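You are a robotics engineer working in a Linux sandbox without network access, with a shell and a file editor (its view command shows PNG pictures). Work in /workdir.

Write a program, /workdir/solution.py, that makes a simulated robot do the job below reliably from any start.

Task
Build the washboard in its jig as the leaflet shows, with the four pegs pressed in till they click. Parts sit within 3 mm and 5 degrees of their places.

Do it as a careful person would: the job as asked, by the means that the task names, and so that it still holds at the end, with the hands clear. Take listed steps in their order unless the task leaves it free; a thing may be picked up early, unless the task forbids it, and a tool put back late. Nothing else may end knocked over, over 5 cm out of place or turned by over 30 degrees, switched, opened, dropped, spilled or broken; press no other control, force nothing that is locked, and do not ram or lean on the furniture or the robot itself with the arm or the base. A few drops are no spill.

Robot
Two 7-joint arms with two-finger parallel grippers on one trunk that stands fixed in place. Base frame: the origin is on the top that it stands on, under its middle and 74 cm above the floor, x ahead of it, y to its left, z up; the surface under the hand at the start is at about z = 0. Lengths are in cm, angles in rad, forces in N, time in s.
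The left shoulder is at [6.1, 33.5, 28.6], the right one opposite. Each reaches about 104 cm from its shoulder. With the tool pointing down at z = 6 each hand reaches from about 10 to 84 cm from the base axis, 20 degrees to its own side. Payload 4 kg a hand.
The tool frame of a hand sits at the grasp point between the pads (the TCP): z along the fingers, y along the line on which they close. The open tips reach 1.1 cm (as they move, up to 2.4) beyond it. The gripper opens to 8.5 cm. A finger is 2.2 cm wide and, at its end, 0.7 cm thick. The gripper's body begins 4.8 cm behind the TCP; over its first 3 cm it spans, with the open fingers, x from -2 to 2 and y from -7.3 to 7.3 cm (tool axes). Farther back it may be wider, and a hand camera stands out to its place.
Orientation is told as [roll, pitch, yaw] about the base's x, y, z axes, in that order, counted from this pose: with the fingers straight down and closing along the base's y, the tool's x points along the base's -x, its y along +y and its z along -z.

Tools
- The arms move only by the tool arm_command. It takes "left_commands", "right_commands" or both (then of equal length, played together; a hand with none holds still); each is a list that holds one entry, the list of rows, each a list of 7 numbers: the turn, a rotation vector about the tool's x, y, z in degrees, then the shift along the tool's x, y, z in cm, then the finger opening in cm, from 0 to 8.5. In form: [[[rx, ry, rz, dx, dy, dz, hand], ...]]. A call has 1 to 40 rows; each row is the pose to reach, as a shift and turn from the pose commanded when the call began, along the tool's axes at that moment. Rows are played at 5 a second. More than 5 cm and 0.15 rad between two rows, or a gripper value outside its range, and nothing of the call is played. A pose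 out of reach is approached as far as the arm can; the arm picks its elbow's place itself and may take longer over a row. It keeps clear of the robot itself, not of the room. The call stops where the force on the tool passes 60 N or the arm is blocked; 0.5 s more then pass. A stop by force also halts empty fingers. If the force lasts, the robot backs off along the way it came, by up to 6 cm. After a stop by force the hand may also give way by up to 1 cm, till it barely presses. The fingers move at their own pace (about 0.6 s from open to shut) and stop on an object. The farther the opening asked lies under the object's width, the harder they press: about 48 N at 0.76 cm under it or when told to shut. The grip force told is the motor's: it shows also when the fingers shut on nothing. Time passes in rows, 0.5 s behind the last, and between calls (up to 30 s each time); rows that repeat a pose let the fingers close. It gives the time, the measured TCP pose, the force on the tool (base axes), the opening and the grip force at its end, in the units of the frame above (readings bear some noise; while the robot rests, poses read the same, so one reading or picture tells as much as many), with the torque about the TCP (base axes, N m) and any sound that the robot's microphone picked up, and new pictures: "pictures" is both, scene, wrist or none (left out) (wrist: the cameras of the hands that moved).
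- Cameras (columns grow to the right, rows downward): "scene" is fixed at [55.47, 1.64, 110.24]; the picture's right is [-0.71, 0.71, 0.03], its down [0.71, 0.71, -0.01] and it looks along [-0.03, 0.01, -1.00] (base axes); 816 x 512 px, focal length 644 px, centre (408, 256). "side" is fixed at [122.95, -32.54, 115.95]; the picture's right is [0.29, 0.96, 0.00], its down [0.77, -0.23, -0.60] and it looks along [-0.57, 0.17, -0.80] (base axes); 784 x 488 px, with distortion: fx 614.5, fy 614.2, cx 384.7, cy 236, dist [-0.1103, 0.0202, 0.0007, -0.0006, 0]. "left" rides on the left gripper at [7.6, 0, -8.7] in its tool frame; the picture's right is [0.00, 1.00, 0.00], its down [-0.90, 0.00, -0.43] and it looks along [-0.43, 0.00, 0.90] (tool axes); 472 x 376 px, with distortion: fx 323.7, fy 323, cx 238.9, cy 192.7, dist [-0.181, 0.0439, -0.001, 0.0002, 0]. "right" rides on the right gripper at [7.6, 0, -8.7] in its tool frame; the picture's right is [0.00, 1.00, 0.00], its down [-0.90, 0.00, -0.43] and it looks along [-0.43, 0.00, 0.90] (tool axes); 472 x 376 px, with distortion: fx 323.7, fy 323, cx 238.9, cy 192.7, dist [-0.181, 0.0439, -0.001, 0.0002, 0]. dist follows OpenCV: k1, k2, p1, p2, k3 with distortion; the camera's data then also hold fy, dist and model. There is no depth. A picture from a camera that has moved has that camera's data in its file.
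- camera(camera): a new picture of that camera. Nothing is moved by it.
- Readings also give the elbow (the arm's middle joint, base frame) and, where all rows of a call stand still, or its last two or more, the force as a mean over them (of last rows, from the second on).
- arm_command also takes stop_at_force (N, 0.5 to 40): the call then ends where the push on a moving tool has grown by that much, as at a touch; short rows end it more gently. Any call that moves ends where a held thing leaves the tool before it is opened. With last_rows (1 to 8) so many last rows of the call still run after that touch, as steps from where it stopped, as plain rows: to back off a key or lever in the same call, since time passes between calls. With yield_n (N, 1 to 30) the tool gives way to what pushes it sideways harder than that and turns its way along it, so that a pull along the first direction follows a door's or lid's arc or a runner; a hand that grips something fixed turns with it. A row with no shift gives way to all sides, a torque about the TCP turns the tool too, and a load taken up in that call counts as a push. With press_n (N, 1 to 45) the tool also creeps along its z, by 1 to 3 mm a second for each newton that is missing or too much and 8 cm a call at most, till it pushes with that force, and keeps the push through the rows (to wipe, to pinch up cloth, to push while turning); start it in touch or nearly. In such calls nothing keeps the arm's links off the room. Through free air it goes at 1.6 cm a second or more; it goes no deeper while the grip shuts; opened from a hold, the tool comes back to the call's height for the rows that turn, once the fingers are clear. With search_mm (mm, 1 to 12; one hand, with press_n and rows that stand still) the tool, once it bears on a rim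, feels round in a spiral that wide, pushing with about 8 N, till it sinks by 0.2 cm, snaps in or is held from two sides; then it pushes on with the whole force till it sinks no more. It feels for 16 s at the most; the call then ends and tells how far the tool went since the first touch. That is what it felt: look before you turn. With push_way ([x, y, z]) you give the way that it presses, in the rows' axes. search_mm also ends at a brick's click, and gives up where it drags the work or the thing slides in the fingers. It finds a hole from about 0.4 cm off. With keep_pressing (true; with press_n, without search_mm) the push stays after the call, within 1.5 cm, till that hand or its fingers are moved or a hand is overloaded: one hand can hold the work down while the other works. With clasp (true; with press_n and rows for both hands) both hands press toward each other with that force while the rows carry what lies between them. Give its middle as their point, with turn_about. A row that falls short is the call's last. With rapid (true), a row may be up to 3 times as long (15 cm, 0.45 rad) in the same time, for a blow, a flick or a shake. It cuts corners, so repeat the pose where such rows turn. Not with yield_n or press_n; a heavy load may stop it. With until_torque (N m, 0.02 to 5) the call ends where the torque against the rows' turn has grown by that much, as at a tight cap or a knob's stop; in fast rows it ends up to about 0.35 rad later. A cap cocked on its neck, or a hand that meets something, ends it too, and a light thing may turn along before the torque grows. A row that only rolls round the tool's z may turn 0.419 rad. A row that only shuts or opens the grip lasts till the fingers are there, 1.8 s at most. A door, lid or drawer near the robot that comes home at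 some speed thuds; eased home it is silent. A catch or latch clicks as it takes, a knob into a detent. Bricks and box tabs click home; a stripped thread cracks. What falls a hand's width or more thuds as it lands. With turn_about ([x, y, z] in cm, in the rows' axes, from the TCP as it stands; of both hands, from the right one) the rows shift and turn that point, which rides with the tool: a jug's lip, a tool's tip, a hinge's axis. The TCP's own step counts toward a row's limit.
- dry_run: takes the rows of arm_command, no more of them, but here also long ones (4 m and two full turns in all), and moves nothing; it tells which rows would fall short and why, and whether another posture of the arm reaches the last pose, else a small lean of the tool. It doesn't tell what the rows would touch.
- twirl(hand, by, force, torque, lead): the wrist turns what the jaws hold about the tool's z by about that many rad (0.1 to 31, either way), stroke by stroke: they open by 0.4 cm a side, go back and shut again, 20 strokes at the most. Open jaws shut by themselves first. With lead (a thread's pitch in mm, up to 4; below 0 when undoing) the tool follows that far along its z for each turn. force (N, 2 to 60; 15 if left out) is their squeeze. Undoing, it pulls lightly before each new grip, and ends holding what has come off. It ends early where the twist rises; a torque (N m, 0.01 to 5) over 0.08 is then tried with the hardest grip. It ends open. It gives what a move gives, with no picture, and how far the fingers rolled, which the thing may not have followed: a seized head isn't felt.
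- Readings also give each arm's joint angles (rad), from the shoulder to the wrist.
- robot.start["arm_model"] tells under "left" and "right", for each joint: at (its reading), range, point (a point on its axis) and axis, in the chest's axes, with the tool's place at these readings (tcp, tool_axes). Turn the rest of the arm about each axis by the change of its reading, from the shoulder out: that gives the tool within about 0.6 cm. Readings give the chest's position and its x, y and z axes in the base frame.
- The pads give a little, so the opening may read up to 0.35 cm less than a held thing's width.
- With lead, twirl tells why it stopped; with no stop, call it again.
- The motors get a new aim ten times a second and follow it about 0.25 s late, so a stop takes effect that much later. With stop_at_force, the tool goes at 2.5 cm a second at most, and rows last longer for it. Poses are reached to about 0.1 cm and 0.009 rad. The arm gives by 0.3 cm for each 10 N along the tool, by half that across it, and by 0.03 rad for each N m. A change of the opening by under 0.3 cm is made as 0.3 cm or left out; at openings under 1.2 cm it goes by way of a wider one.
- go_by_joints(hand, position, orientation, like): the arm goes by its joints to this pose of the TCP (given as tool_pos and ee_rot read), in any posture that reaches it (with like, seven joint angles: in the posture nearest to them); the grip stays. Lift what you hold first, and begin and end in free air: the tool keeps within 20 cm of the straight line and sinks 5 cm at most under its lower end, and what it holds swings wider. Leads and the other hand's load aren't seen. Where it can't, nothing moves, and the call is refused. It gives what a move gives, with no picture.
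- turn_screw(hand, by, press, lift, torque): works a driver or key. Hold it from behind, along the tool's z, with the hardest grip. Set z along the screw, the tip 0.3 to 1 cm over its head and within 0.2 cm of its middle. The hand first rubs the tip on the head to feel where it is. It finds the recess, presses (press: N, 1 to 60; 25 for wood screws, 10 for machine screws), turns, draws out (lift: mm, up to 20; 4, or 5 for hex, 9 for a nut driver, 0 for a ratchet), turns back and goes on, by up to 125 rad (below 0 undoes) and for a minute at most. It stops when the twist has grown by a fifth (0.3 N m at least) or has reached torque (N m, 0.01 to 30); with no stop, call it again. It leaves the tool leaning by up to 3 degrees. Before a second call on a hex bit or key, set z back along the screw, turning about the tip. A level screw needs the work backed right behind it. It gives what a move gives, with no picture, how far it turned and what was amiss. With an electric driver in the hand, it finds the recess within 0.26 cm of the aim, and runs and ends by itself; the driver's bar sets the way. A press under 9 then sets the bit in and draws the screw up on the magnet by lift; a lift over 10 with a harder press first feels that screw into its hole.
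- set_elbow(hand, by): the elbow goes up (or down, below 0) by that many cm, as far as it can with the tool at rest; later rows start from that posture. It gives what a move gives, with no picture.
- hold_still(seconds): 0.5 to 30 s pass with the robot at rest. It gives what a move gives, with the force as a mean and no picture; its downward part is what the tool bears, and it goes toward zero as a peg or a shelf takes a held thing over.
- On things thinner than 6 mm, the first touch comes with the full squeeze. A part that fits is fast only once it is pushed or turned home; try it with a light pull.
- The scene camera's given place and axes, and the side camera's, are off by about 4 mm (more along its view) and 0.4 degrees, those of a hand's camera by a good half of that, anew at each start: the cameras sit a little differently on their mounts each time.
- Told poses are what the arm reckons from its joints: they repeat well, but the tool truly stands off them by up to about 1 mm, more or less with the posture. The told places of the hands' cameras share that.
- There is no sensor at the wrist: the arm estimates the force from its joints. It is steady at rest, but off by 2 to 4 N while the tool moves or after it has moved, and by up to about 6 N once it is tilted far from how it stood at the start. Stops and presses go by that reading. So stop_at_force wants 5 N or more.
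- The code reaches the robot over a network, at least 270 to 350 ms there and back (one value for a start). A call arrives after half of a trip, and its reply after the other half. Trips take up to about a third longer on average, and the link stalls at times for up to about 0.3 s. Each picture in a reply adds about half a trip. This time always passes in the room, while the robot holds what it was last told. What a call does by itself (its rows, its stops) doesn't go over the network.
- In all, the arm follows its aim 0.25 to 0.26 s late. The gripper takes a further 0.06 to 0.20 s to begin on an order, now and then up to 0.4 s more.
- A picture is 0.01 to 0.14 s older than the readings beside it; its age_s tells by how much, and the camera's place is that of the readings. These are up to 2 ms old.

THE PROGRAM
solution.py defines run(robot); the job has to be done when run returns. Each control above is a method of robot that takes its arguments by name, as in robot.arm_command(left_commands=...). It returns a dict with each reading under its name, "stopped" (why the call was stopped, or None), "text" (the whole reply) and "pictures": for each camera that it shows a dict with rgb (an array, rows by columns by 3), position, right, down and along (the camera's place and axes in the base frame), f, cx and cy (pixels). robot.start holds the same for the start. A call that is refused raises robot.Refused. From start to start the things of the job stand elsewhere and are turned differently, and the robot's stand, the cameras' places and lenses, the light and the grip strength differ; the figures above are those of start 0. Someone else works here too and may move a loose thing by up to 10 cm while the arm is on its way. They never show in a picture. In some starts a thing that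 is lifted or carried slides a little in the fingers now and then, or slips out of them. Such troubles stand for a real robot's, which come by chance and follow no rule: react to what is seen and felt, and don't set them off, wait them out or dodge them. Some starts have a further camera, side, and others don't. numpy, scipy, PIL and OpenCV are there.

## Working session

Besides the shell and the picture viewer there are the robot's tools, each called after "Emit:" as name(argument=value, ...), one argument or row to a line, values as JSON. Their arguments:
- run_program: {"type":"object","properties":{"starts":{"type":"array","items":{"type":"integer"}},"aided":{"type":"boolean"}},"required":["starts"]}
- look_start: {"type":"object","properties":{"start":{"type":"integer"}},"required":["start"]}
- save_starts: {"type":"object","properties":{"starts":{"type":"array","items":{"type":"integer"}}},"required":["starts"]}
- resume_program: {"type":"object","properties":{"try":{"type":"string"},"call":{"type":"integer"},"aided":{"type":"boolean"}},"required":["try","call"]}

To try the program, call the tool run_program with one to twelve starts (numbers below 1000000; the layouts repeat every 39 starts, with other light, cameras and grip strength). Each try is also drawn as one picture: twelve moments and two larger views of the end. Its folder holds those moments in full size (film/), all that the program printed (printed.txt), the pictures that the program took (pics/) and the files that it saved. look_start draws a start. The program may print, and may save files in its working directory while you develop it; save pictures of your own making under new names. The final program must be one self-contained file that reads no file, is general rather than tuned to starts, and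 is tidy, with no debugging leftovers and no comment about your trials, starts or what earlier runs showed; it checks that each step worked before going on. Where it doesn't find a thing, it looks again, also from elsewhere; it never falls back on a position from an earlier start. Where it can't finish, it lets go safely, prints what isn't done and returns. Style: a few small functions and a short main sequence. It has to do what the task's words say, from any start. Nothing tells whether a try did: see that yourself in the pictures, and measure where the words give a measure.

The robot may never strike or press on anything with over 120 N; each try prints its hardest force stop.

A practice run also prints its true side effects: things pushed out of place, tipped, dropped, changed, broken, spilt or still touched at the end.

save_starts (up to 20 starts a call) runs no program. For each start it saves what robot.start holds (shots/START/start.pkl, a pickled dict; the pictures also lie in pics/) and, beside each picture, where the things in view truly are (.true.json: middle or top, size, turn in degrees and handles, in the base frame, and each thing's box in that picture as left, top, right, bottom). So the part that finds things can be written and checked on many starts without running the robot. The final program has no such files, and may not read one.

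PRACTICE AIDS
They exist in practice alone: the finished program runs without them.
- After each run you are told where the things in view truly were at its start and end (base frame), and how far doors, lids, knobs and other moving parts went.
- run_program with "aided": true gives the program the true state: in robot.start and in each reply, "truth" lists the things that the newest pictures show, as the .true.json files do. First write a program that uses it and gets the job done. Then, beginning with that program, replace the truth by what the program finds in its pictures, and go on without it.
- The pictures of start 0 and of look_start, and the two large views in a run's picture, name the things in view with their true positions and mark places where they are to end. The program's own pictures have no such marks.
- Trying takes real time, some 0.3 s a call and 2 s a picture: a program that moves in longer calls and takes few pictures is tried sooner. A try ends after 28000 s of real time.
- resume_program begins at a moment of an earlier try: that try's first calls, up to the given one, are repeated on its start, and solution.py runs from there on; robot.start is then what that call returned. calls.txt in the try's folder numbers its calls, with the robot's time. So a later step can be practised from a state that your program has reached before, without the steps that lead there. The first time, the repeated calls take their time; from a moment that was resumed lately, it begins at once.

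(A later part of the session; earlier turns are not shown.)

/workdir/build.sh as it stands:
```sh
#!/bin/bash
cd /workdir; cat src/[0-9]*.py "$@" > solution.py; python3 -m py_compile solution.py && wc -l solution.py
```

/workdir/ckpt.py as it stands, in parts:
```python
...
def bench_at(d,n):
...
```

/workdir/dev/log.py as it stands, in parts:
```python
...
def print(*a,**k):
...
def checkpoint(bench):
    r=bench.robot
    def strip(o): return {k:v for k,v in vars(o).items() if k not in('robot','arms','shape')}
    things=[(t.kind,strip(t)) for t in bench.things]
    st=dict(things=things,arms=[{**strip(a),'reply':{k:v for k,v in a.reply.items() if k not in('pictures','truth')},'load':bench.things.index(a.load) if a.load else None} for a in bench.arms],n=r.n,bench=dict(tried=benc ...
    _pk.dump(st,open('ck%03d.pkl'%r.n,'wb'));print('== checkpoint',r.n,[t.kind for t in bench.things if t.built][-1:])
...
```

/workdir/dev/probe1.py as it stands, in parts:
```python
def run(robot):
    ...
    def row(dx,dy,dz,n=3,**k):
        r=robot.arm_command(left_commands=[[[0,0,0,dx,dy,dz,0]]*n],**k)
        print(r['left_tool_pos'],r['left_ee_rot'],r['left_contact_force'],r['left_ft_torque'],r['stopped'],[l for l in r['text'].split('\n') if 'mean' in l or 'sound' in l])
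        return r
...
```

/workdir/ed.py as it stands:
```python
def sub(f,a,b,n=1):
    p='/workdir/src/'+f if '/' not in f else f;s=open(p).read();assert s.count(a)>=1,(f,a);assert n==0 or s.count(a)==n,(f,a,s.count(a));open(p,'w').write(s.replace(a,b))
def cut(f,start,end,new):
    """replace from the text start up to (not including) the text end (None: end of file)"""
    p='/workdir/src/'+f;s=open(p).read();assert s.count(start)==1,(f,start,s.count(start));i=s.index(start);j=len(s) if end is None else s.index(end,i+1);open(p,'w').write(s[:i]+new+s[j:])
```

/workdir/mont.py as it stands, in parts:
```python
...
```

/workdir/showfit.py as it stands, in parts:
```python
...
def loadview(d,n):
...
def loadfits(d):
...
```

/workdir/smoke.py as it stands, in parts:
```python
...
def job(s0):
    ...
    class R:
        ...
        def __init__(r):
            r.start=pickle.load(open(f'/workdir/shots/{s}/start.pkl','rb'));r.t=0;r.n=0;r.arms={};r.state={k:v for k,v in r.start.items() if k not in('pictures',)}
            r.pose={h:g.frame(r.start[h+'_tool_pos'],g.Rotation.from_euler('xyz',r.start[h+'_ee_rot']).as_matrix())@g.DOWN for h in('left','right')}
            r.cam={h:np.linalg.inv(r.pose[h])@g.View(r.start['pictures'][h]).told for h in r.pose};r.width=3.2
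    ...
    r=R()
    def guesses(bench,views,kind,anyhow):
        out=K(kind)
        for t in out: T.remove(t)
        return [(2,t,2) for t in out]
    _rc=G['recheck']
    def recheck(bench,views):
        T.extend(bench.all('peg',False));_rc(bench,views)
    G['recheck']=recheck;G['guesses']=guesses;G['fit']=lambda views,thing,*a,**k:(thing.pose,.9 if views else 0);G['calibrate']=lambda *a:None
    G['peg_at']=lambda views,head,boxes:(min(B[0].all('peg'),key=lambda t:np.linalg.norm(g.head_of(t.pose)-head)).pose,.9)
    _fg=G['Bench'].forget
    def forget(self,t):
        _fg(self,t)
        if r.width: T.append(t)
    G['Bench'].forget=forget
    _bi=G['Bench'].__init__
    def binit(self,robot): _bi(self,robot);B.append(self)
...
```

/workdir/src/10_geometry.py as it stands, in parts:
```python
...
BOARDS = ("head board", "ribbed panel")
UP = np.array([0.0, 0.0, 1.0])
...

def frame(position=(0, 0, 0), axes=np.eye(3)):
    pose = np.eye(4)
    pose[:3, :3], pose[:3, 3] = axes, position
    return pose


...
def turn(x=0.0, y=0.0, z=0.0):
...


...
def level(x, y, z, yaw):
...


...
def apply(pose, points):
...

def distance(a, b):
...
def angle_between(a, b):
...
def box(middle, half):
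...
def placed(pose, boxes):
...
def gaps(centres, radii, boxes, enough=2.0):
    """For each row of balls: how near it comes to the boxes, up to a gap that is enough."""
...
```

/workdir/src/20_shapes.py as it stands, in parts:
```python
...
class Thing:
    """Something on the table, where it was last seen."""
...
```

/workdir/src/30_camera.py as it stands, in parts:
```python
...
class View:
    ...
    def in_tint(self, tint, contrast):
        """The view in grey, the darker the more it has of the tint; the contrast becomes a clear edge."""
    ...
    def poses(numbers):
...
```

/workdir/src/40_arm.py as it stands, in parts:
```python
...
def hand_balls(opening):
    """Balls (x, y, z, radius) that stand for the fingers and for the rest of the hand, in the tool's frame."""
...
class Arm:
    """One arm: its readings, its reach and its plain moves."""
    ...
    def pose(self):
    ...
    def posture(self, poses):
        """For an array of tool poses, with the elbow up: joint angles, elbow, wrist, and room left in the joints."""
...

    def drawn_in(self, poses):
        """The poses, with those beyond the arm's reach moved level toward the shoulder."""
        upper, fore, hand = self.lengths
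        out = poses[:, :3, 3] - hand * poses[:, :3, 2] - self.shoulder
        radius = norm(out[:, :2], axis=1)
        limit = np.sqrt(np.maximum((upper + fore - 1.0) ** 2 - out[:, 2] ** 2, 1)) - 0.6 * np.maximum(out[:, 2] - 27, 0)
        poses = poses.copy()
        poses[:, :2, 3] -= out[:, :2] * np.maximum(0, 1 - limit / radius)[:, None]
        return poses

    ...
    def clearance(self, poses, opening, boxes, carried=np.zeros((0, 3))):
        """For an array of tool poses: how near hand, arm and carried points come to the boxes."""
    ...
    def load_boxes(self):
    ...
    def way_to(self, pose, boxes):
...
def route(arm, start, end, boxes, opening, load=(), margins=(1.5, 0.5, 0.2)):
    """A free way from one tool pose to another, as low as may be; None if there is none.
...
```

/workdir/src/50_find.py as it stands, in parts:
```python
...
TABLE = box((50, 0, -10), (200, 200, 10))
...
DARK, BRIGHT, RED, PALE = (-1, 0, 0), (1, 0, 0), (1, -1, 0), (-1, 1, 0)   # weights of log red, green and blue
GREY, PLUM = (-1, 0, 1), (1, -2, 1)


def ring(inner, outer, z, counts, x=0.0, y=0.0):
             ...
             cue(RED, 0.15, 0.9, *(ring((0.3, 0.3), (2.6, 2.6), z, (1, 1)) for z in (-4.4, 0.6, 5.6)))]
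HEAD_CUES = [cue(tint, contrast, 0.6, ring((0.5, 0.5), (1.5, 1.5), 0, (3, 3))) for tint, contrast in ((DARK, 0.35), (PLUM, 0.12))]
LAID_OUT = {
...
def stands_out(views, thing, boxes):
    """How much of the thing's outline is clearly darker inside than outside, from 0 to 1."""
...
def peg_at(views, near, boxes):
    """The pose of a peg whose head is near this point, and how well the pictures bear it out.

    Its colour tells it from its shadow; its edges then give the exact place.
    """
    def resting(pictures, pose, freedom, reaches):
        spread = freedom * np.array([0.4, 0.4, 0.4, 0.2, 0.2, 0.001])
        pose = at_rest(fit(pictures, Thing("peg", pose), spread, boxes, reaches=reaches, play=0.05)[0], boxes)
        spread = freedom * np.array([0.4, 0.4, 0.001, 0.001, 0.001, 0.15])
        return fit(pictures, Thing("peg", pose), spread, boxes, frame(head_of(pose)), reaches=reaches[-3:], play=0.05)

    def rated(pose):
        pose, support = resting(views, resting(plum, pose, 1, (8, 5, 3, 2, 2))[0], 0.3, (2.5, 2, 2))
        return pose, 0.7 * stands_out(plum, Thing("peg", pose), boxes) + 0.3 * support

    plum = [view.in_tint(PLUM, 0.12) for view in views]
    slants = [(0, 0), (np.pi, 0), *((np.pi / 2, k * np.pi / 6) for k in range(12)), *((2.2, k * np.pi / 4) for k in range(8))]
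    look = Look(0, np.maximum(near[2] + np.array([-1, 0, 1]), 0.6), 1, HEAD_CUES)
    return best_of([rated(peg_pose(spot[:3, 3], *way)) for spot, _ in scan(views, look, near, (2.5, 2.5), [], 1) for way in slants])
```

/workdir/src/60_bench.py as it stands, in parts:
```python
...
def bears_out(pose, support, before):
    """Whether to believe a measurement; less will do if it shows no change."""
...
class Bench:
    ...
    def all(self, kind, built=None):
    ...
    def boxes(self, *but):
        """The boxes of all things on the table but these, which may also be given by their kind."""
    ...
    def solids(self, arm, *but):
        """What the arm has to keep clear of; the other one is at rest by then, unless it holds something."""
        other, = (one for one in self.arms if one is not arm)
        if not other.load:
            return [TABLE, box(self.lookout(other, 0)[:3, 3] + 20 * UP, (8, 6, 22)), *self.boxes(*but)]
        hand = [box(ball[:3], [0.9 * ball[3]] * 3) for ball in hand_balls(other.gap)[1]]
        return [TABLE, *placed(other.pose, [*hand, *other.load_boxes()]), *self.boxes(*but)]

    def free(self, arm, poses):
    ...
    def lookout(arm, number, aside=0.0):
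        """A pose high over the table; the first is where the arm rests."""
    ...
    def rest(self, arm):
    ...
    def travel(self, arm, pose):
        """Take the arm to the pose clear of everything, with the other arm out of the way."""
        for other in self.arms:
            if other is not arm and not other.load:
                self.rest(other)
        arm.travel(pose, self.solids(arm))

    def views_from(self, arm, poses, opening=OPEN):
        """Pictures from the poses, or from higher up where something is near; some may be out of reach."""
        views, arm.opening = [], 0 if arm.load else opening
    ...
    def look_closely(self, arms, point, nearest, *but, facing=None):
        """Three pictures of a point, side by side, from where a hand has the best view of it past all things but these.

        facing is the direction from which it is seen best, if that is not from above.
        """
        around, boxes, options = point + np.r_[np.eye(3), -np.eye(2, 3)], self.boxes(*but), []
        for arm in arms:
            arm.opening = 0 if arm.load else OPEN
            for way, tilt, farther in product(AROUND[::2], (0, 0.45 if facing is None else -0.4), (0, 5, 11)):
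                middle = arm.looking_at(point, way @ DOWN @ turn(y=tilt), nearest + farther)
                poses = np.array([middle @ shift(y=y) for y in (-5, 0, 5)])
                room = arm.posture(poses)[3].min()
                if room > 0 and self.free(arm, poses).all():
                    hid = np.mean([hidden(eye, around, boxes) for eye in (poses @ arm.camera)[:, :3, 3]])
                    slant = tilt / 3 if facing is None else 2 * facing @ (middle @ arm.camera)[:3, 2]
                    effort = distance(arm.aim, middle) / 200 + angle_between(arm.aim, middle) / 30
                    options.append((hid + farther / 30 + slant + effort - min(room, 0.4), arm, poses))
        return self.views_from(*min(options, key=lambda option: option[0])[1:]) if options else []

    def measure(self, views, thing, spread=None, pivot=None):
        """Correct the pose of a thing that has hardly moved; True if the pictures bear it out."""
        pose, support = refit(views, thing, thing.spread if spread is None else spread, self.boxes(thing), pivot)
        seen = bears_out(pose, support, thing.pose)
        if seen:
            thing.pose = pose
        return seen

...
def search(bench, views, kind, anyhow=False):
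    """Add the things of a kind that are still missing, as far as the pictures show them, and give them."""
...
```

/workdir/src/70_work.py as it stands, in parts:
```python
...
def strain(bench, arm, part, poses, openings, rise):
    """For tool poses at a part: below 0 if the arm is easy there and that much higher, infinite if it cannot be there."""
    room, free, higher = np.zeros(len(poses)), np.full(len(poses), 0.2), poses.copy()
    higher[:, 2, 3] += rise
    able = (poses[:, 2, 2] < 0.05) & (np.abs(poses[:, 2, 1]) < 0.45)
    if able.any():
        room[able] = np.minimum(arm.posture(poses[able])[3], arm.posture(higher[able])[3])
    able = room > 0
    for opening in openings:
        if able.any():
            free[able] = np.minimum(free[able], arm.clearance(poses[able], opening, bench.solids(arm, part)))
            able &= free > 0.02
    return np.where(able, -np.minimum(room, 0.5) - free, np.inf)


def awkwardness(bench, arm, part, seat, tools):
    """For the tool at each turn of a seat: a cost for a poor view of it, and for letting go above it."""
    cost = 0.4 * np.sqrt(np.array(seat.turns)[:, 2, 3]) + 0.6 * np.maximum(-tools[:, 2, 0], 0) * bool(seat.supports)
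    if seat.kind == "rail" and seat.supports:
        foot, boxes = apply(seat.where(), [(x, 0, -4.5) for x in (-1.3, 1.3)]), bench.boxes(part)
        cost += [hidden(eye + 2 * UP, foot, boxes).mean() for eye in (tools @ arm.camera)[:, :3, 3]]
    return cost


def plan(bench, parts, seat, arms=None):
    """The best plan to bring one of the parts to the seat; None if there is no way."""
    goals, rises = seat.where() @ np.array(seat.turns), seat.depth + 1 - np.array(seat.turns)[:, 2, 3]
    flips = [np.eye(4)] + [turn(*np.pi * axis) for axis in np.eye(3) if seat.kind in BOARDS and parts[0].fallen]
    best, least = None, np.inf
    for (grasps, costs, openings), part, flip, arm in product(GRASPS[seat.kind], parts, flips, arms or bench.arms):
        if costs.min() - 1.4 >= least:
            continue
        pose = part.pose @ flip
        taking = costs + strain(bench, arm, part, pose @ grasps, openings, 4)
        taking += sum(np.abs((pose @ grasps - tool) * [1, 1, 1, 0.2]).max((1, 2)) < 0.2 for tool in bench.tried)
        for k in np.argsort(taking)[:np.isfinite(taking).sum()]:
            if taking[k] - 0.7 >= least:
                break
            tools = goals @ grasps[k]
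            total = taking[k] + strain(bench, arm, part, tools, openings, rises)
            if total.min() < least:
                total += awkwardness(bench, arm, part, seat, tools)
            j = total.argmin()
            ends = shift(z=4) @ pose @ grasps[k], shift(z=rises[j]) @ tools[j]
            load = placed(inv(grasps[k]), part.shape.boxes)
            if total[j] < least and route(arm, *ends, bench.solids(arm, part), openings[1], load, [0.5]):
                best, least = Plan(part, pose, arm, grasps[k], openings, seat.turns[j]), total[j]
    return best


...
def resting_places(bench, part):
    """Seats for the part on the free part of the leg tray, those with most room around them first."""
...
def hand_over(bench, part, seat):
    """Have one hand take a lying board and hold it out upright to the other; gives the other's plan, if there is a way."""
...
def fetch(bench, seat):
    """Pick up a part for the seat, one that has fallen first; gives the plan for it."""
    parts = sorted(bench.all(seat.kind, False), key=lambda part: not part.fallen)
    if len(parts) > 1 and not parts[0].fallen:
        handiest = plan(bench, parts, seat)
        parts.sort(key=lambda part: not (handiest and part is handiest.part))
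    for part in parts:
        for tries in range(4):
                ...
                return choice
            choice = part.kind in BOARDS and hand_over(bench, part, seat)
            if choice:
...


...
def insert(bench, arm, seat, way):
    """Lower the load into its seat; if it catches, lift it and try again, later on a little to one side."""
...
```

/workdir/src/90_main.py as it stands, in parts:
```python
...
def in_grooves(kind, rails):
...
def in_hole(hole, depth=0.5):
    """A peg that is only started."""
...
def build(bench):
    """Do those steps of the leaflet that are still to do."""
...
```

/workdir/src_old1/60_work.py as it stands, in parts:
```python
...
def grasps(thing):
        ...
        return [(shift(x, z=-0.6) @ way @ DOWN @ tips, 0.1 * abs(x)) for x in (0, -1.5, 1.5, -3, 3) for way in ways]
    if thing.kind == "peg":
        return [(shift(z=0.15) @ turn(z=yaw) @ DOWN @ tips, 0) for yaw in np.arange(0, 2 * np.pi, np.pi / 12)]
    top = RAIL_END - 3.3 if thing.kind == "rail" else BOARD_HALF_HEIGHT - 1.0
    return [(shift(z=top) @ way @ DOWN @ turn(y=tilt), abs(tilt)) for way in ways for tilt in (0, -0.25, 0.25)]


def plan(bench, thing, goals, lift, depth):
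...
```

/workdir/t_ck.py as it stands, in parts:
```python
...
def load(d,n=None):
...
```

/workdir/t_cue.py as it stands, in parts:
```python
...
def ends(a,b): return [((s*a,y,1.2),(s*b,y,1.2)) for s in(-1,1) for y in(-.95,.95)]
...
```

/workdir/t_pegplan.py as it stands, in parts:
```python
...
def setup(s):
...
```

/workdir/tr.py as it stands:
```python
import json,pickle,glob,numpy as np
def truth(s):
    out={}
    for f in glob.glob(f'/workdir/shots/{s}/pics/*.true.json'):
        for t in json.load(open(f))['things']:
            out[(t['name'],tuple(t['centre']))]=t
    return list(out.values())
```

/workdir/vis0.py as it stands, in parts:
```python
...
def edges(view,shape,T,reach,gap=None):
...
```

```bash
cd /workdir && python3 - <<'E'
from ed import *
sub('60_bench.py','''        if not other.load:
            return [TABLE, box(self.lookout(other, 0)[:3, 3] + 20 * UP, (8, 6, 22)), *self.boxes(*but)]
        hand = [box(ball[:3], [0.9 * ball[3]] * 3) for ball in hand_balls(other.gap)[1]]
        return [TABLE, *placed(other.pose, [*hand, *other.load_boxes()]), *self.boxes(*but)]
''','''        upper_arm, hand = box(other.shoulder + (3, 0, 18), (9, 8, 26)), [box(self.lookout(other, 0)[:3, 3] + 20 * UP, (8, 6, 22))]
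        if other.load:
            hand = [box(ball[:3], [0.9 * ball[3]] * 3) for ball in hand_balls(other.gap)[1]]
            hand = placed(other.pose, hand + other.load_boxes())
        return [TABLE, upper_arm, *hand, *self.boxes(*but)]
''')
sub('60_bench.py','''                self.rest(other)
        arm.travel(pose, self.solids(arm))
''','''                self.rest(other)
        if not arm.way_to(pose, self.solids(arm)):
            self.rest(arm)
        arm.travel(pose, self.solids(arm))
''')
sub('60_bench.py','''effort = distance(arm.aim, middle) / 200 + angle_between(arm.aim, middle) / 30
''','''effort = distance(arm.aim, middle) / 200 + angle_between(arm.aim, middle) / 30 + arm.across(poses).max()
''')
sub('40_arm.py','''    def drawn_in(self, poses):''','''    def across(self, poses):
        """For an array of tool poses: a cost for reaching over to the other arm's side."""
        return np.maximum(0, -np.sign(self.shoulder[1]) * poses[:, 1, 3] - 15) / 20

    def drawn_in(self, poses):''')
sub('70_work.py',"return np.where(able, -np.minimum(room, 0.5) - free, np.inf)","return np.where(able, arm.across(poses) - np.minimum(room, 0.5) - free, np.inf)")
sub('70_work.py',"cost = 0.4 * np.sqrt(np.array(seat.turns)[:, 2, 3])","cost = 0.9 * np.sqrt(np.array(seat.turns)[:, 2, 3])")
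sub('70_work.py','''            if total[j] < least and route(arm, *ends, bench.solids(arm, part), openings[1], load, [0.5]):
''','''            if (total[j] < least and route(arm, *ends, bench.solids(arm, part), openings[1], load, [0.5])
                    and route(arm, bench.lookout(arm, 0), ends[0], bench.solids(arm), openings[1], [], [0.5])):
''')
sub('60_bench.py','''        seen = bears_out(pose, support, thing.pose)
        if seen:
            thing.pose = pose
''','''        if thing.kind == "peg":
            support = stands_out([view.in_tint(*PEG_TINT) for view in views], Thing("peg", pose), self.boxes(thing))
        seen = bears_out(pose, support, thing.pose)
        if seen:
            thing.pose = pose
''')
sub('50_find.py',"plum = [view.in_tint(PLUM, 0.12) for view in views]","plum = [view.in_tint(*PEG_TINT) for view in views]")
sub('50_find.py',"((DARK, 0.35), (PLUM, 0.12))","((DARK, 0.35), PEG_TINT)")
sub('50_find.py',"GREY, PLUM = (-1, 0, 1), (1, -2, 1)\n","GREY, PLUM = (-1, 0, 1), (1, -2, 1)\nPEG_TINT = PLUM, 0.12                           # and by how much a peg has more of it than what is around it\n")
E
cat > t_pegcheck.py <<'E'
"""the last look at a peg before the grasp: rgb support against silhouette"""
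from ckpt import *
for d in sorted(glob.glob('runs/02[68]_start*')):
    F=loadfits(d);L=open(d+'/log.txt').read().split('\n');out=[]
    for i,l in enumerate(L):
        m=re.search(r'fit#(\d+) peg views',l)
        if m:
            f=F[int(m[1])-1];V=[loadview(d,n).in_tint(*PEG_TINT) for n in f['views']]
            out.append('%.2f/%.2f%s'%(f['sup'],stands_out(V,Thing('peg',f['pose']),f['boxes']),'!' if 'has moved' in L[i+1] else ''))
    print(d[5:],*out)
E
OMP_NUM_THREADS=1 python3 t_pegcheck.py
```

```text
026_start39
026_start40
026_start44
026_start46
026_start47
026_start50
026_start51
026_start56
026_start59
026_start70
028_start40
028_start41
028_start42
028_start43
028_start45
028_start48
028_start49
028_start51
028_start52
028_start56
028_start59
028_start70
```

```bash
cd /workdir && sed -i "s/fit#(\\\\d+) peg views/fit#(\\\\d+) peg +views/" t_pegcheck.py && OMP_NUM_THREADS=1 python3 t_pegcheck.py
```

```text
026_start39 1.00/0.66 1.00/0.65 0.65/0.44 0.00/-0.02! 0.98/0.65 0.81/0.63
026_start40 1.00/0.57 1.00/0.58 0.96/0.56 1.00/0.57 0.73/0.50 1.00/0.58 1.00/0.58 0.68/0.49 0.72/0.54 0.76/0.52 0.70/0.50 0.65/0.54
026_start44 0.31/0.45 0.79/0.63 0.98/0.68 0.65/0.54 1.00/0.63 1.00/0.57 0.78/0.58
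026_start46 1.00/0.48 0.63/0.58 1.00/0.67 0.80/0.66 0.89/0.66 1.00/0.59
026_start47 1.00/0.54 0.84/0.57 0.94/0.58 1.00/0.65 0.89/0.35 0.90/0.66 0.83/0.67
026_start50 1.00/0.43 1.00/0.56 0.85/0.37 1.00/0.63 0.61/0.60 0.94/0.60
026_start51
026_start56
026_start59
026_start70
028_start40 1.00/0.58 1.00/0.59 1.00/0.66 0.98/0.69 0.89/0.59
028_start41 0.78/0.58 0.00/0.00! 0.96/0.57 1.00/0.57 0.90/0.57 0.70/0.53 0.95/0.65
028_start42 0.59/0.56 1.00/0.67 1.00/0.66 1.00/0.59 0.67/0.63 1.00/0.58 0.87/0.61 1.00/0.61
028_start43 0.88/0.66 0.67/0.60 0.83/0.66 0.97/0.65 0.97/0.67 0.75/0.56 0.02/-0.02! 0.47/0.59 0.94/0.69
028_start45 1.00/0.58 1.00/0.58 1.00/0.58 1.00/0.58
028_start48 0.93/0.49 0.74/0.44 0.93/0.59 0.97/0.58
028_start49 0.89/0.58 0.93/0.59 0.65/0.37 0.98/0.66
028_start51 1.00/0.64 0.98/0.64 1.00/0.63 0.98/0.67
028_start52 0.43/0.37 1.00/0.65 1.00/0.66 0.77/0.59 1.00/0.66 0.33/0.58!
028_start56 0.95/0.58 0.57/0.50 1.00/0.66 0.74/0.62 0.96/0.67 0.94/0.62 0.93/0.69
028_start59 0.83/0.40 1.00/0.67 0.85/0.56 0.66/0.54 1.00/0.67
028_start70 1.00/0.57 1.00/0.58 0.98/0.37 1.00/0.58
```

```bash
cd /workdir && python3 - <<'E'
from ed import *
sub('60_bench.py','''            support = stands_out([view.in_tint(*PEG_TINT) for view in views], Thing("peg", pose), self.boxes(thing))
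''','''            plum = [view.in_tint(*PEG_TINT) for view in views]
            support = max(support, stands_out(plum, Thing("peg", pose), self.boxes(thing)))
''')
sub('/workdir/smoke.py',"G['calibrate']=lambda *a:None","G['calibrate']=lambda *a:None;G['stands_out']=lambda *a:0")
E
OMP_NUM_THREADS=1 timeout 2000 python3 -W ignore smoke.py > v/s1.txt 2>&1; cut -c1-200 v/s1.txt
```

```text
0: t535 n299 cpu5 lle rra rra rra rra lhe Hr20 lhe Hr20 | the right arm has no free way ; the right arm has no free way ; not in place: 1 x leg, 1 x head board, 1 x ribbed panel, 4 x peg
1: t885 n501 cpu13 lle rra rra rra rra lhe lri rle rpe0 rpe0 rpe75 rpe0 | OK
2: t1041 n570 cpu28 lle rra rra rra rra lhe lri rle rpe90 down lpe75 rpe0 rpe90 down lpe75 rpe0 | OK
3: t1080 n595 cpu56 rle rra rra rra rra lhe lri lle rpe90 down lpe75 rpe90 down rpe75 lpe90 down lpe75 lpe0 | OK
4: t986 n555 cpu31 lle rra rra rra rra lhe lri rle rpe0 rpe90 down rpe75 rpe90 down rpe75 rpe0 | OK
5: t529 n295 cpu5 lle rra rra rra rra lhe Hr20 lhe Hr20 | the right arm has no free way ; the right arm has no free way ; not in place: 1 x leg, 1 x head board, 1 x ribbed panel, 4 x peg
6: t876 n495 cpu11 lle rra rra rra rra lhe lri rle rpe0 rpe0 rpe0 rpe0 | OK
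7: t984 n546 cpu18 lle rra rra rra rra lhe lri rle rpe90 rpe90 down rpe75 lpe75 rpe0 | OK
8: t528 n295 cpu5 lle rra rra rra rra lhe Hr20 lhe Hr20 | the right arm has no free way ; the right arm has no free way ; not in place: 1 x leg, 1 x head board, 1 x ribbed panel, 4 x peg
9: t528 n295 cpu5 lle rra rra rra rra lhe Hr20 lhe Hr20 | the right arm has no free way ; the right arm has no free way ; not in place: 1 x leg, 1 x head board, 1 x ribbed panel, 4 x peg
10: t970 n535 cpu39 rle rra rra rra rra lhe lri rle rpe0 rpe75 rpe90 down lpe75 lpe0 | OK
11: t1051 n575 cpu24 lle rra rra rra rra lhe lri rle rpe90 down lpe90 rpe75 rpe75 down rpe75 rpe0 | OK
12: t878 n497 cpu11 lle rra rra rra rra lhe lri rle rpe0 rpe0 rpe0 rpe0 | OK
13: t1063 n586 cpu16 lle rra rra rra rra lhe lri rle rpe90 down rpe90 lpe120 down rpe45 rpe60 down rpe75 rpe0 | OK
14: t528 n295 cpu3 lle rra rra rra rra lhe Hr20 lhe Hr20 | the right arm has no free way ; the right arm has no free way ; not in place: 1 x leg, 1 x head board, 1 x ribbed panel, 4 x peg
15: t1048 n586 cpu29 lle rra rra rra rra lhe lri rle rpe90 down rpe90 nodrag rpe105 down rpe75 nodrag rpe0 nodrag nodrag | there is no peg that a hand can take to its place ; there is no peg that a ha
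16: t952 n534 cpu11 lle rra rra rra rra lhe lri lle rpe0 rpe90 down rpe75 lpe75 rpe0 | OK
17: t986 n554 cpu13 lle rra rra rra rra lhe lri rle rpe75 rpe105 down rpe75 rpe90 down rpe75 rpe0 | OK
18: t1044 n582 cpu15 lle rra rra rra rra lhe lri rle rpe90 down rpe90 rpe105 down rpe75 rpe120 down rpe45 rpe0 | OK
19: t1033 n570 cpu13 lle rra rra rra rra lhe lri lle rpe0 rpe105 down lpe75 rpe75 down lpe75 rpe0 | OK
20: t967 n540 cpu10 lle rra rra rra rra lhe lri lle rpe90 down rpe90 rpe75 rpe75 rpe0 | OK
21: t1048 n574 cpu15 lle rra rra rra rra lhe lri rle rpe75 down lpe75 rpe90 down lpe75 rpe75 rpe0 | OK
22: t1032 n568 cpu18 lle rra rra rra rra lhe lri rle rpe0 rpe90 down lpe75 rpe90 down lpe75 rpe0 | OK
23: t997 n557 cpu37 rle rra rra rra rra lhe lri lle rpe90 down rpe90 rpe90 down rpe75 rpe45 lpe0 | OK
24: t1007 n563 cpu21 lle rra rra rra rra lhe lri rle rpe75 rpe90 down rpe75 rpe90 down rpe75 rpe0 | OK
25: t531 n299 cpu4 lle rra rra rra rra lhe Hr20 lhe Hr20 | the right arm has no free way ; the right arm has no free way ; not in place: 1 x leg, 1 x head board, 1 x ribbed panel, 4 x peg
26: t1044 n585 cpu27 lle rra rra rra rra lhe lri rle rpe90 down rpe90 rpe90 down rpe75 rpe60 down rpe75 rpe0 | OK
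27: t951 n536 cpu17 lle rra rra rra rra lhe lri lle rpe90 down rpe90 rpe75 rpe75 rpe0 | OK
28: t1065 n581 cpu22 lle rra rra rra rra lhe lri rle rpe90 rpe105 down lpe75 rpe90 down lpe75 rpe0 | OK
29: t527 n295 cpu4 lle rra rra rra rra lhe Hr20 lhe Hr20 | the right arm has no free way ; the right arm has no free way ; not in place: 1 x leg, 1 x head board, 1 x ribbed panel, 4 x peg
30: t1092 n594 cpu42 rle rra rra rra rra lhe lri rle rpe90 down rpe90 rpe90 down lpe75 rpe135 down lpe75 lpe0 | OK
31: t550 n306 cpu4 rle rra rra rra rra lhe Hr20 lhe Hr20 | the right arm has no free way ; the right arm has no free way ; not in place: 1 x leg, 1 x head board, 1 x ribbed panel, 4 x peg
32: t946 n527 cpu41 rle rra rra rra rra lhe lri lle rpe0 rpe0 rpe105 down lpe75 lpe0 | OK
33: t962 n537 cpu14 lle rra rra rra rra lhe lri rle rpe0 rpe0 rpe90 down lpe75 rpe0 | OK
34: t528 n295 cpu4 lle rra rra rra rra lhe Hr20 lhe Hr20 | the right arm has no free way ; the right arm has no free way ; not in place: 1 x leg, 1 x head board, 1 x ribbed panel, 4 x peg
35: t528 n295 cpu5 lle rra rra rra rra lhe Hr20 lhe Hr20 | the right arm has no free way ; the right arm has no free way ; not in place: 1 x leg, 1 x head board, 1 x ribbed panel, 4 x peg
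36: t982 n554 cpu26 lle rra rra rra rra lhe lri lle rpe90 rpe105 down rpe75 rpe90 down rpe75 rpe0 | OK
37: t916 n520 cpu16 lle rra rra rra rra lhe lri lle rpe0 rpe90 down rpe75 rpe0 rpe0 | OK
38: t939 n530 cpu14 lle rra rra rra rra lhe lri rle rpe0 rpe0 rpe90 down rpe75 rpe0 | OK
```

```bash
cd /workdir && cat > /tmp/t.py <<'E'
import sys;sys.path.insert(0,'/workdir')
from ckpt import *
import offline
d='/workdir/runs/028_start48';L=open(d+'/log.txt').read().split('\n');i=next(i for i,l in enumerate(L) if l.startswith('#### put_in head'));ck=int(L[i-1].split()[2])
b=bench_at(d,ck);seat=in_grooves('head board',b.all('rail',True)[:2] if 0 else sorted(b.all('rail',True),key=lambda t:apply(inv(b.all('jig')[0].pose),t.pose[:3,3])[0])[:2]);part=b.all('head board')[0]
_r=offline.route
def route(arm,s,e,boxes,op,load,m):
    r=_r(arm,s,e,boxes,op,load,m);print(arm.hand,s[:3,3],e[:3,3],len(load),bool(r),'room',arm.posture(np.array([s,e]))[3],'clear',arm.clearance(np.array([s,e]),op,boxes));return r
offline.route=route
print(plan(b,[part],seat))
E
OMP_NUM_THREADS=1 python3 /tmp/t.py | cut -c1-200
```

```text
right [23.72 22.27 16.72] [ 50.22 -13.17  30.78] 1 False room [0.71 0.56] clear [0.1 2. ]
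None
```

```bash
cd /workdir && python3 - <<'E'
from ed import *
sub('60_bench.py','''        upper_arm, hand = box(other.shoulder + (3, 0, 18), (9, 8, 26)), [box(self.lookout(other, 0)[:3, 3] + 20 * UP, (8, 6, 22))]
''','''        upper_arm = box(other.shoulder + (2, 0, 18), (7, 5, 26))
        hand = [box(self.lookout(other, 0)[:3, 3] + 20 * UP, (8, 6, 22))]
''')
E
OMP_NUM_THREADS=1 python3 /tmp/t.py | cut -c1-200; OMP_NUM_THREADS=1 timeout 2000 python3 -W ignore smoke.py 0 5 31 15 | cut -c1-250; python3 -c "
from tr import truth
for t in truth(15):
    if t['name'] in('peg','rail board','washboard leaflet'): print(t['name'],t['centre'],t['yaw'],t['tilt'])"
```

```text
right [23.72 22.27 16.72] [ 50.22 -13.17  30.78] 1 True room [0.71 0.56] clear [2. 2.]
right [ 42. -36.  40.] [23.72 22.27 16.72] 0 True room [0.38 0.71] clear [2.   0.95]
Plan(part=<offline.Thing object at 0x7fd458cdcb90>, pose=array([[-0.71, -0.71,  0.02, 23.6 ],
       [ 0.71, -0.7 ,  0.03, 22.13],
       [-0.  ,  0.03,  1.  ,  7.29],
       [ 0.  ,  0.  ,  0.  ,  1.  ]]), arm=<offline.Arm object at 0x7fd45919dd10>, grasp=array([[-1.  ,  0.  ,  0.  ,  0.  ],
       [ 0.  ,  1.  ,  0.  ,  0.  ],
       [ 0.  ,  0.  , -1.  ,  5.43],
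       [ 0.  ,  0.  ,  0.  ,  1.  ]]), openings=(0.6, 1.7999999999999998), way=array([[1., 0., 0., 0.],
       [0., 1., 0., 0.],
       [0., 0., 1., 0.],
       [0., 0., 0., 1.]]))
0: t857 n487 cpu10 lle rra rra rra rra rhe rri rle rpe75 rpe0 rpe30 rpe0 | OK
5: t1002 n552 cpu16 lle rra rra rra rra rhe rri rle rpe0 rpe120 down lpe90 rpe105 down lpe75 rpe0 | OK
31: t933 n527 cpu9 rle rra rra rra rra rhe rri rle rpe0 rpe0 rpe75 rpe0 | OK
15: t1048 n586 cpu32 lle rra rra rra rra lhe lri rle rpe90 down rpe90 nodrag rpe105 down rpe75 nodrag rpe0 nodrag nodrag | there is no peg that a hand can take to its place ; there is no peg that a hand can take to its place ; not in place: 1 x peg
peg [60.8, -31.6, 1.7] -82.0 90
peg [52.5, -39.9, 1.0] -133.0 97
peg [35.4, -35.1, 1.0] -49.0 90
peg [39.9, -29.4, 2.2] 90.0 0
washboard leaflet [19.5, -3.0, 13.3] 90.0 0
rail board [49.5, -33.0, 1.5] 90.0 0
```

```bash
cd /workdir && cat t_pegplan.py
```

```text
"""which lying pegs have no plan? every loose peg of every layout, with axis headings that do not intersect anything"""
from offline import *
from multiprocessing import Pool
def setup(s):
    b=Bench(Fake(s));P=true_poses(s)
    for k,p,t in P:
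        if k in('jig','leaflet','rail tray','leg tray'): b.things.append(Thing(k,p))
    jig=b.all('jig')[0];B=[Thing('leg',jig.pose@shift(z=z)) for z in (2,17)]+[Thing('rail',jig.pose@shift(x,z=9.5)) for x in MORTISES]
    B+=[Thing('head board',jig.pose@shift(-11.6,z=9.45)),Thing('ribbed panel',jig.pose@shift(3.75,z=9.45))]
    for t in B: t.built=True
    b.things+=B
    for a in b.arms: a.aim=b.lookout(a,0)
    return b,P,[Thing('hole',r.pose@shift(z=RAIL_END)) for r in b.all('rail')]
def job(s):
    b,P,holes=setup(s);out=[]
    for k,p,t in P:
        if k!='peg' or t['tilt']<5: continue
        res=''
        for yaw in ([t['yaw']+90*k for k in range(4)] if t['tilt']<170 else [0]):
            pose=frame(t['centre'])@turn(z=np.radians(yaw))@turn(y=np.radians(t['tilt']));pose=at_rest(pose,b.boxes());peg=Thing('peg',pose,True)
            pts=apply(pose,peg.shape.edges[:,0])
            if gaps(pts[None],0,b.boxes())[0]<-.12: res+='x';continue
            b.things.append(peg);hole=holes[s%4]
            seat=in_hole(hole)
            if plan(b,[peg],seat): res+='D'
            else:
                res+='L' if any(plan(b,[peg],r) for r in list(resting_places(b,peg))[:12:2]) else '-'
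            b.things.remove(peg)
        out.append('%s t%d %s'%(apply(inv(b.all('rail tray')[0].pose),t['centre']).round(1).tolist() if '-' in res else '',t['tilt'],res))
    return '%d: '%s+' |'.join(out)
if __name__=='__main__':
    with Pool(2) as P:
        for o in P.imap(job,[int(a) for a in sys.argv[1:]] or range(39)): print(o,flush=True)
```

```bash
cd /workdir && cat > /tmp/t.py <<'E'
import sys;sys.path.insert(0,'/workdir')
from t_pegplan import *
import offline
b,P,holes=setup(15)
peg=Thing('peg',level(60.8,-31.6,1.7,np.radians(-82))@turn(x=np.pi/2),True);b.things.append(peg);print(peg.pose[:3,2])
_r=offline.route
def route(arm,s,e,boxes,op,load,m):
    r=_r(arm,s,e,boxes,op,load,m);print(arm.hand,s[:3,3],e[:3,3],len(load),bool(r),'room',arm.posture(np.array([s,e]))[3],'clear',arm.clearance(np.array([s,e]),op,boxes));return r
offline.route=route
print('direct',plan(b,[peg],in_hole(holes[3])) is not None)
for r in list(resting_places(b,peg))[:3]: print('rest',plan(b,[peg],r) is not None)
E
OMP_NUM_THREADS=1 python3 /tmp/t.py | cut -c1-200 | head -30
```

```text
[-0.99 -0.14  0.  ]
direct False
left [ 60.71 -30.98   7.32] [60.4  -0.62  5.34] 5 True room [0.3  0.75] clear [2. 2.]
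left [42. 36. 40.] [ 60.71 -30.98   7.32] 0 True room [0.38 0.3 ] clear [2. 2.]
right [ 60.8  -31.6    7.29] [61.1  -0.6   5.34] 5 True room [0.55 0.76] clear [2. 2.]
right [ 42. -36.  40.] [ 60.8  -31.6    7.29] 0 True room [0.38 0.55] clear [2. 2.]
rest True
left [ 60.71 -30.98   7.32] [60.51 -0.97  5.34] 5 True room [0.3  0.76] clear [2. 2.]
left [42. 36. 40.] [ 60.71 -30.98   7.32] 0 True room [0.38 0.3 ] clear [2. 2.]
right [ 60.8  -31.6    7.29] [61.1  -0.6   5.34] 5 True room [0.55 0.76] clear [2. 2.]
right [ 42. -36.  40.] [ 60.8  -31.6    7.29] 0 True room [0.38 0.55] clear [2. 2.]
rest True
left [ 60.71 -30.98   7.32] [60.77 -1.22  5.34] 5 True room [0.3  0.77] clear [2. 2.]
left [42. 36. 40.] [ 60.71 -30.98   7.32] 0 True room [0.38 0.3 ] clear [2. 2.]
right [ 60.8  -31.6    7.29] [61.1  -0.6   5.34] 5 True room [0.55 0.76] clear [2. 2.]
right [ 42. -36.  40.] [ 60.8  -31.6    7.29] 0 True room [0.38 0.55] clear [2. 2.]
rest True
```

```bash
cd /workdir && cat > /tmp/t.py <<'E'
import sys;sys.path.insert(0,'/workdir')
from t_pegplan import *
import offline
b,P,holes=setup(15)
_r=offline.route
def route(arm,s,e,boxes,op,load,m):
    r=_r(arm,s,e,boxes,op,load,m);print(arm.hand,s[:3,3],e[:3,3],len(load),bool(r),'room',arm.posture(np.array([s,e]))[3],'clear',arm.clearance(np.array([s,e]),op,boxes));return r
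offline.route=route
for c,y,t in (((52.5,-39.9,1.),-133,97),((35.4,-35.1,1.),-49,90)):
  peg=Thing('peg',level(*c,np.radians(y))@turn(x=np.radians(t)),True);b.things.append(peg);print(peg.pose[:3,2],gaps(apply(peg.pose,peg.shape.edges[:,0])[None],0,b.boxes(peg)))
  print('direct',plan(b,[peg],in_hole(holes[3])) is not None)
  for r in list(resting_places(b,peg))[:2]: print('rest',plan(b,[peg],r) is not None)
  b.things.remove(peg)
E
OMP_NUM_THREADS=1 python3 /tmp/t.py | cut -c1-200 | head -30
```

```text
[-0.73  0.68 -0.12] [-0.39]
direct False
rest False
rest False
[-0.75 -0.66  0.  ] [1.1]
direct False
left [ 34.71 -35.     6.98] [61.08 -0.15  5.8 ] 5 False room [0.56 0.64] clear [-0.7  2. ]
left [ 34.71 -35.     6.98] [61.08 -0.15  5.8 ] 5 False room [0.56 0.77] clear [-0.7  2. ]
left [ 34.98 -34.77   6.98] [61.1 -0.5  5.8] 5 False room [0.58 0.64] clear [-0.9  2. ]
left [ 34.98 -34.77   6.98] [61.1 -0.5  5.8] 5 False room [0.58 0.77] clear [-0.9  2. ]
left [ 34.45 -35.23   6.98] [61.07  0.2   5.8 ] 5 False room [0.55 0.76] clear [-0.5  2. ]
left [ 34.45 -35.23   6.98] [61.07  0.2   5.8 ] 5 False room [0.55 0.65] clear [-0.5  2. ]
left [ 34.18 -35.45   6.98] [61.06  0.55  5.8 ] 5 False room [0.54 0.65] clear [-0.27  2.  ]
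left [ 34.18 -35.45   6.98] [61.06  0.55  5.8 ] 5 False room [0.54 0.75] clear [-0.27  2.  ]
left [ 35.24 -34.54   6.98] [61.11 -0.85  5.8 ] 5 False room [0.59 0.64] clear [-1.07  2.  ]
left [ 35.24 -34.54   6.98] [61.11 -0.85  5.8 ] 5 False room [0.59 0.76] clear [-1.07  2.  ]
left [ 35.21 -35.27   6.73] [60.64 -0.36  5.42] 5 False room [0.13 0.37] clear [1.1  1.57]
left [ 35.21 -35.27   6.73] [60.64 -0.36  5.42] 5 False room [0.13 0.19] clear [1.1  1.57]
left [ 35.53 -34.99   6.77] [60.65 -0.79  5.46] 5 False room [0.13 0.2 ] clear [1.28 1.61]
left [ 35.53 -34.99   6.77] [60.65 -0.79  5.46] 5 False room [0.13 0.34] clear [1.28 1.61]
left [ 35.3  -35.19   6.95] [60.59 -0.48  5.63] 5 False room [0.13 0.37] clear [1.02 1.78]
left [ 35.3  -35.19   6.95] [60.59 -0.48  5.63] 5 False room [0.13 0.19] clear [1.02 1.78]
left [ 34.58 -35.07   7.08] [61.08 -0.    5.91] 5 False room [0.46 0.34] clear [0.86 2.  ]
left [ 34.58 -35.07   7.08] [61.08 -0.    5.91] 5 False room [0.46 0.34] clear [0.86 2.  ]
left [ 35.6  -34.92   6.95] [60.61 -0.89  5.63] 5 False room [0.13 0.34] clear [1.22 1.78]
left [ 35.6  -34.92   6.95] [60.61 -0.89  5.63] 5 False room [0.13 0.2 ] clear [1.22 1.78]
left [ 35.38 -35.12   7.12] [60.55 -0.59  5.8 ] 5 False room [0.13 0.2 ] clear [0.96 1.95]
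left [ 35.38 -35.12   7.12] [60.55 -0.59  5.8 ] 5 False room [0.13 0.36] clear [0.96 1.95]
left [ 34.8  -34.88   7.08] [61.09 -0.3   5.91] 5 False room [0.24 0.53] clear [2. 2.]
left [ 34.8  -34.88   7.08] [61.09 -0.3   5.91] 5 False room [0.24 0.53] clear [2. 2.]
```

```bash
cd /workdir && time OMP_NUM_THREADS=1 timeout 1500 python3 -W ignore t_pegplan.py | tr '\n' ';' | cut -c1-3000
```

```text
0:  t90 DLLD | t90 DDDD;1:  t90 LDLD;2:  t90 LLxx | t90 LDLL;3:  t90 LDLL | t90 LLDL | t90 LDDL;4:  t96 Lxxx | t90 DLLL;5:  t180 L | t90 LLLD;6: ;7:  t90 LxxD | t90 LLDL | t90 LDDD;8:  t90 LDDL | t90 DDDD | t90 DxxD;9:  t90 DDDL | t90 LDDL;10:  t90 DDDD | t90 DLLL;11:  t90 LLLL | t90 DDDD | t90 LLLL;12: ;13:  t90 Lxxx | t180 L | t90 LLLL;14:  t90 DDDL | t90 LDDL;15:  t90 DDLL | t97 xxxx | t90 LLLL;16:  t90 LDLD | t90 DLLD;17:  t90 LLDD | t117 LLLL | t90 LLDL;18:  t90 LLLL | t96 LxxL | t180 L;19:  t90 LxxL | t90 LLLL;20:  t90 DLxx | t90 DLDD | t90 DDDD;21:  t90 LLLL | t90 LDLL | t90 LLLD;22:  t90 DDLL | t90 LLLL;23:  t90 DLLL | t90 DLLL | t90 LLDD;24:  t90 DLLD | t90 DDLL | t90 LDDD;25:  t90 DDDD | t90 DDDD | t90 DDDD;26:  t90 LDLL | t90 DLLL | t90 LLLL;27:  t90 LLLL | t90 LLLL | t90 LDLD;28:  t90 LLLD | t90 DDDD | t90 LDLD;29:  t90 LLLL | t90 LLLL;30:  t90 DLLL | t90 LDLL | t90 LDLL;31:  t90 DDDD;32:  t90 DDLL;33:  t90 LLLL;34:  t90 DDDD | t90 DDDD;35:  t96 LLxx | t90 DLLD;36:  t90 DLLD | t90 LDDL | t90 LLDL;37:  t90 DxLL;38:  t90 LLDL;
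real	2m22.851s
user	4m32.957s
sys	0m2.775s
```

```bash
cd /workdir && python3 - <<'E'
from ed import *
sub('70_work.py','choice = part.kind in BOARDS and hand_over(bench, part, seat)','choice = part.kind == "head board" and part.fallen and hand_over(bench, part, seat)')
E
cat > dev/exp_drop.py <<'E'

# ======== DEV: let go of one part on its way. DROPS maps a layout (x, y of the jig and first peg are not known) -> chosen by a hash of the start picture
_DROP={}
_play2=Arm.play
def _dropplay(self,poses,**o):
    if self.load and _DROP.get('kind')==self.load.kind and not o and len(poses)>3 and _DROP.get('armed'):
        if _DROP['rows']>=len(poses): _DROP['rows']-=len(poses)
        else:
            k=_DROP['rows'];_DROP.clear()
            if k: _play2(self,poses[:k])
            print('dev: dropping the',self.load.kind,'at',self.load.pose[:3,3])
            self.opening=self.width+1.5;_play2(self,[self.aim]*4);self.opening=0;return _play2(self,[self.aim]*5)
    return _play2(self,poses,**o)
Arm.play=_dropplay
_pick2=pick
def pick(bench,c):
    _pick2(bench,c)
    if _DROP.get('kind')==c.part.kind:
        _DROP['skip']-=1;_DROP['armed']=_DROP['skip']<0
_run2=run
def run(robot):
    p=np.r_[robot.start['left_tool_pos'],robot.start['right_tool_pos'],robot.start['pictures']['scene']['position']]
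    key=min(DROPS,key=lambda d:norm(np.subtract(d[0],p)))
    _DROP.update(kind=key[1],skip=key[2],rows=key[3]);_run2(robot)
E
cat > mkdrop.py <<'E'
"""mkdrop.py START:KIND:SKIP:ROWS ... -> dev/_drops.py (needs shots/START)"""
import sys,pickle,numpy as np
out=[]
for a in sys.argv[1:]:
    s,k,skip,rows=a.split(':');st=pickle.load(open(f'/workdir/shots/{s}/start.pkl','rb'))
    out.append((np.r_[st['left_tool_pos'],st['right_tool_pos'],st['pictures']['scene']['position']].tolist(),k.replace('_',' '),int(skip),int(rows)))
open('/workdir/dev/_drops.py','w').write('DROPS=%r\n'%out)
E
python3 mkdrop.py 20:head_board:0:10 3:head_board:0:14 13:head_board:0:18 4:head_board:0:8 8:head_board:0:12 35:head_board:0:17 15:leg:1:8 2:leg:0:5 18:leg:1:13 7:ribbed_panel:0:10 19:ribbed_panel:0:15 9:ribbed_panel:0:12 && ./build.sh dev/log.py dev/exp_drop.py dev/_drops.py
```

```text
2002 solution.py
```

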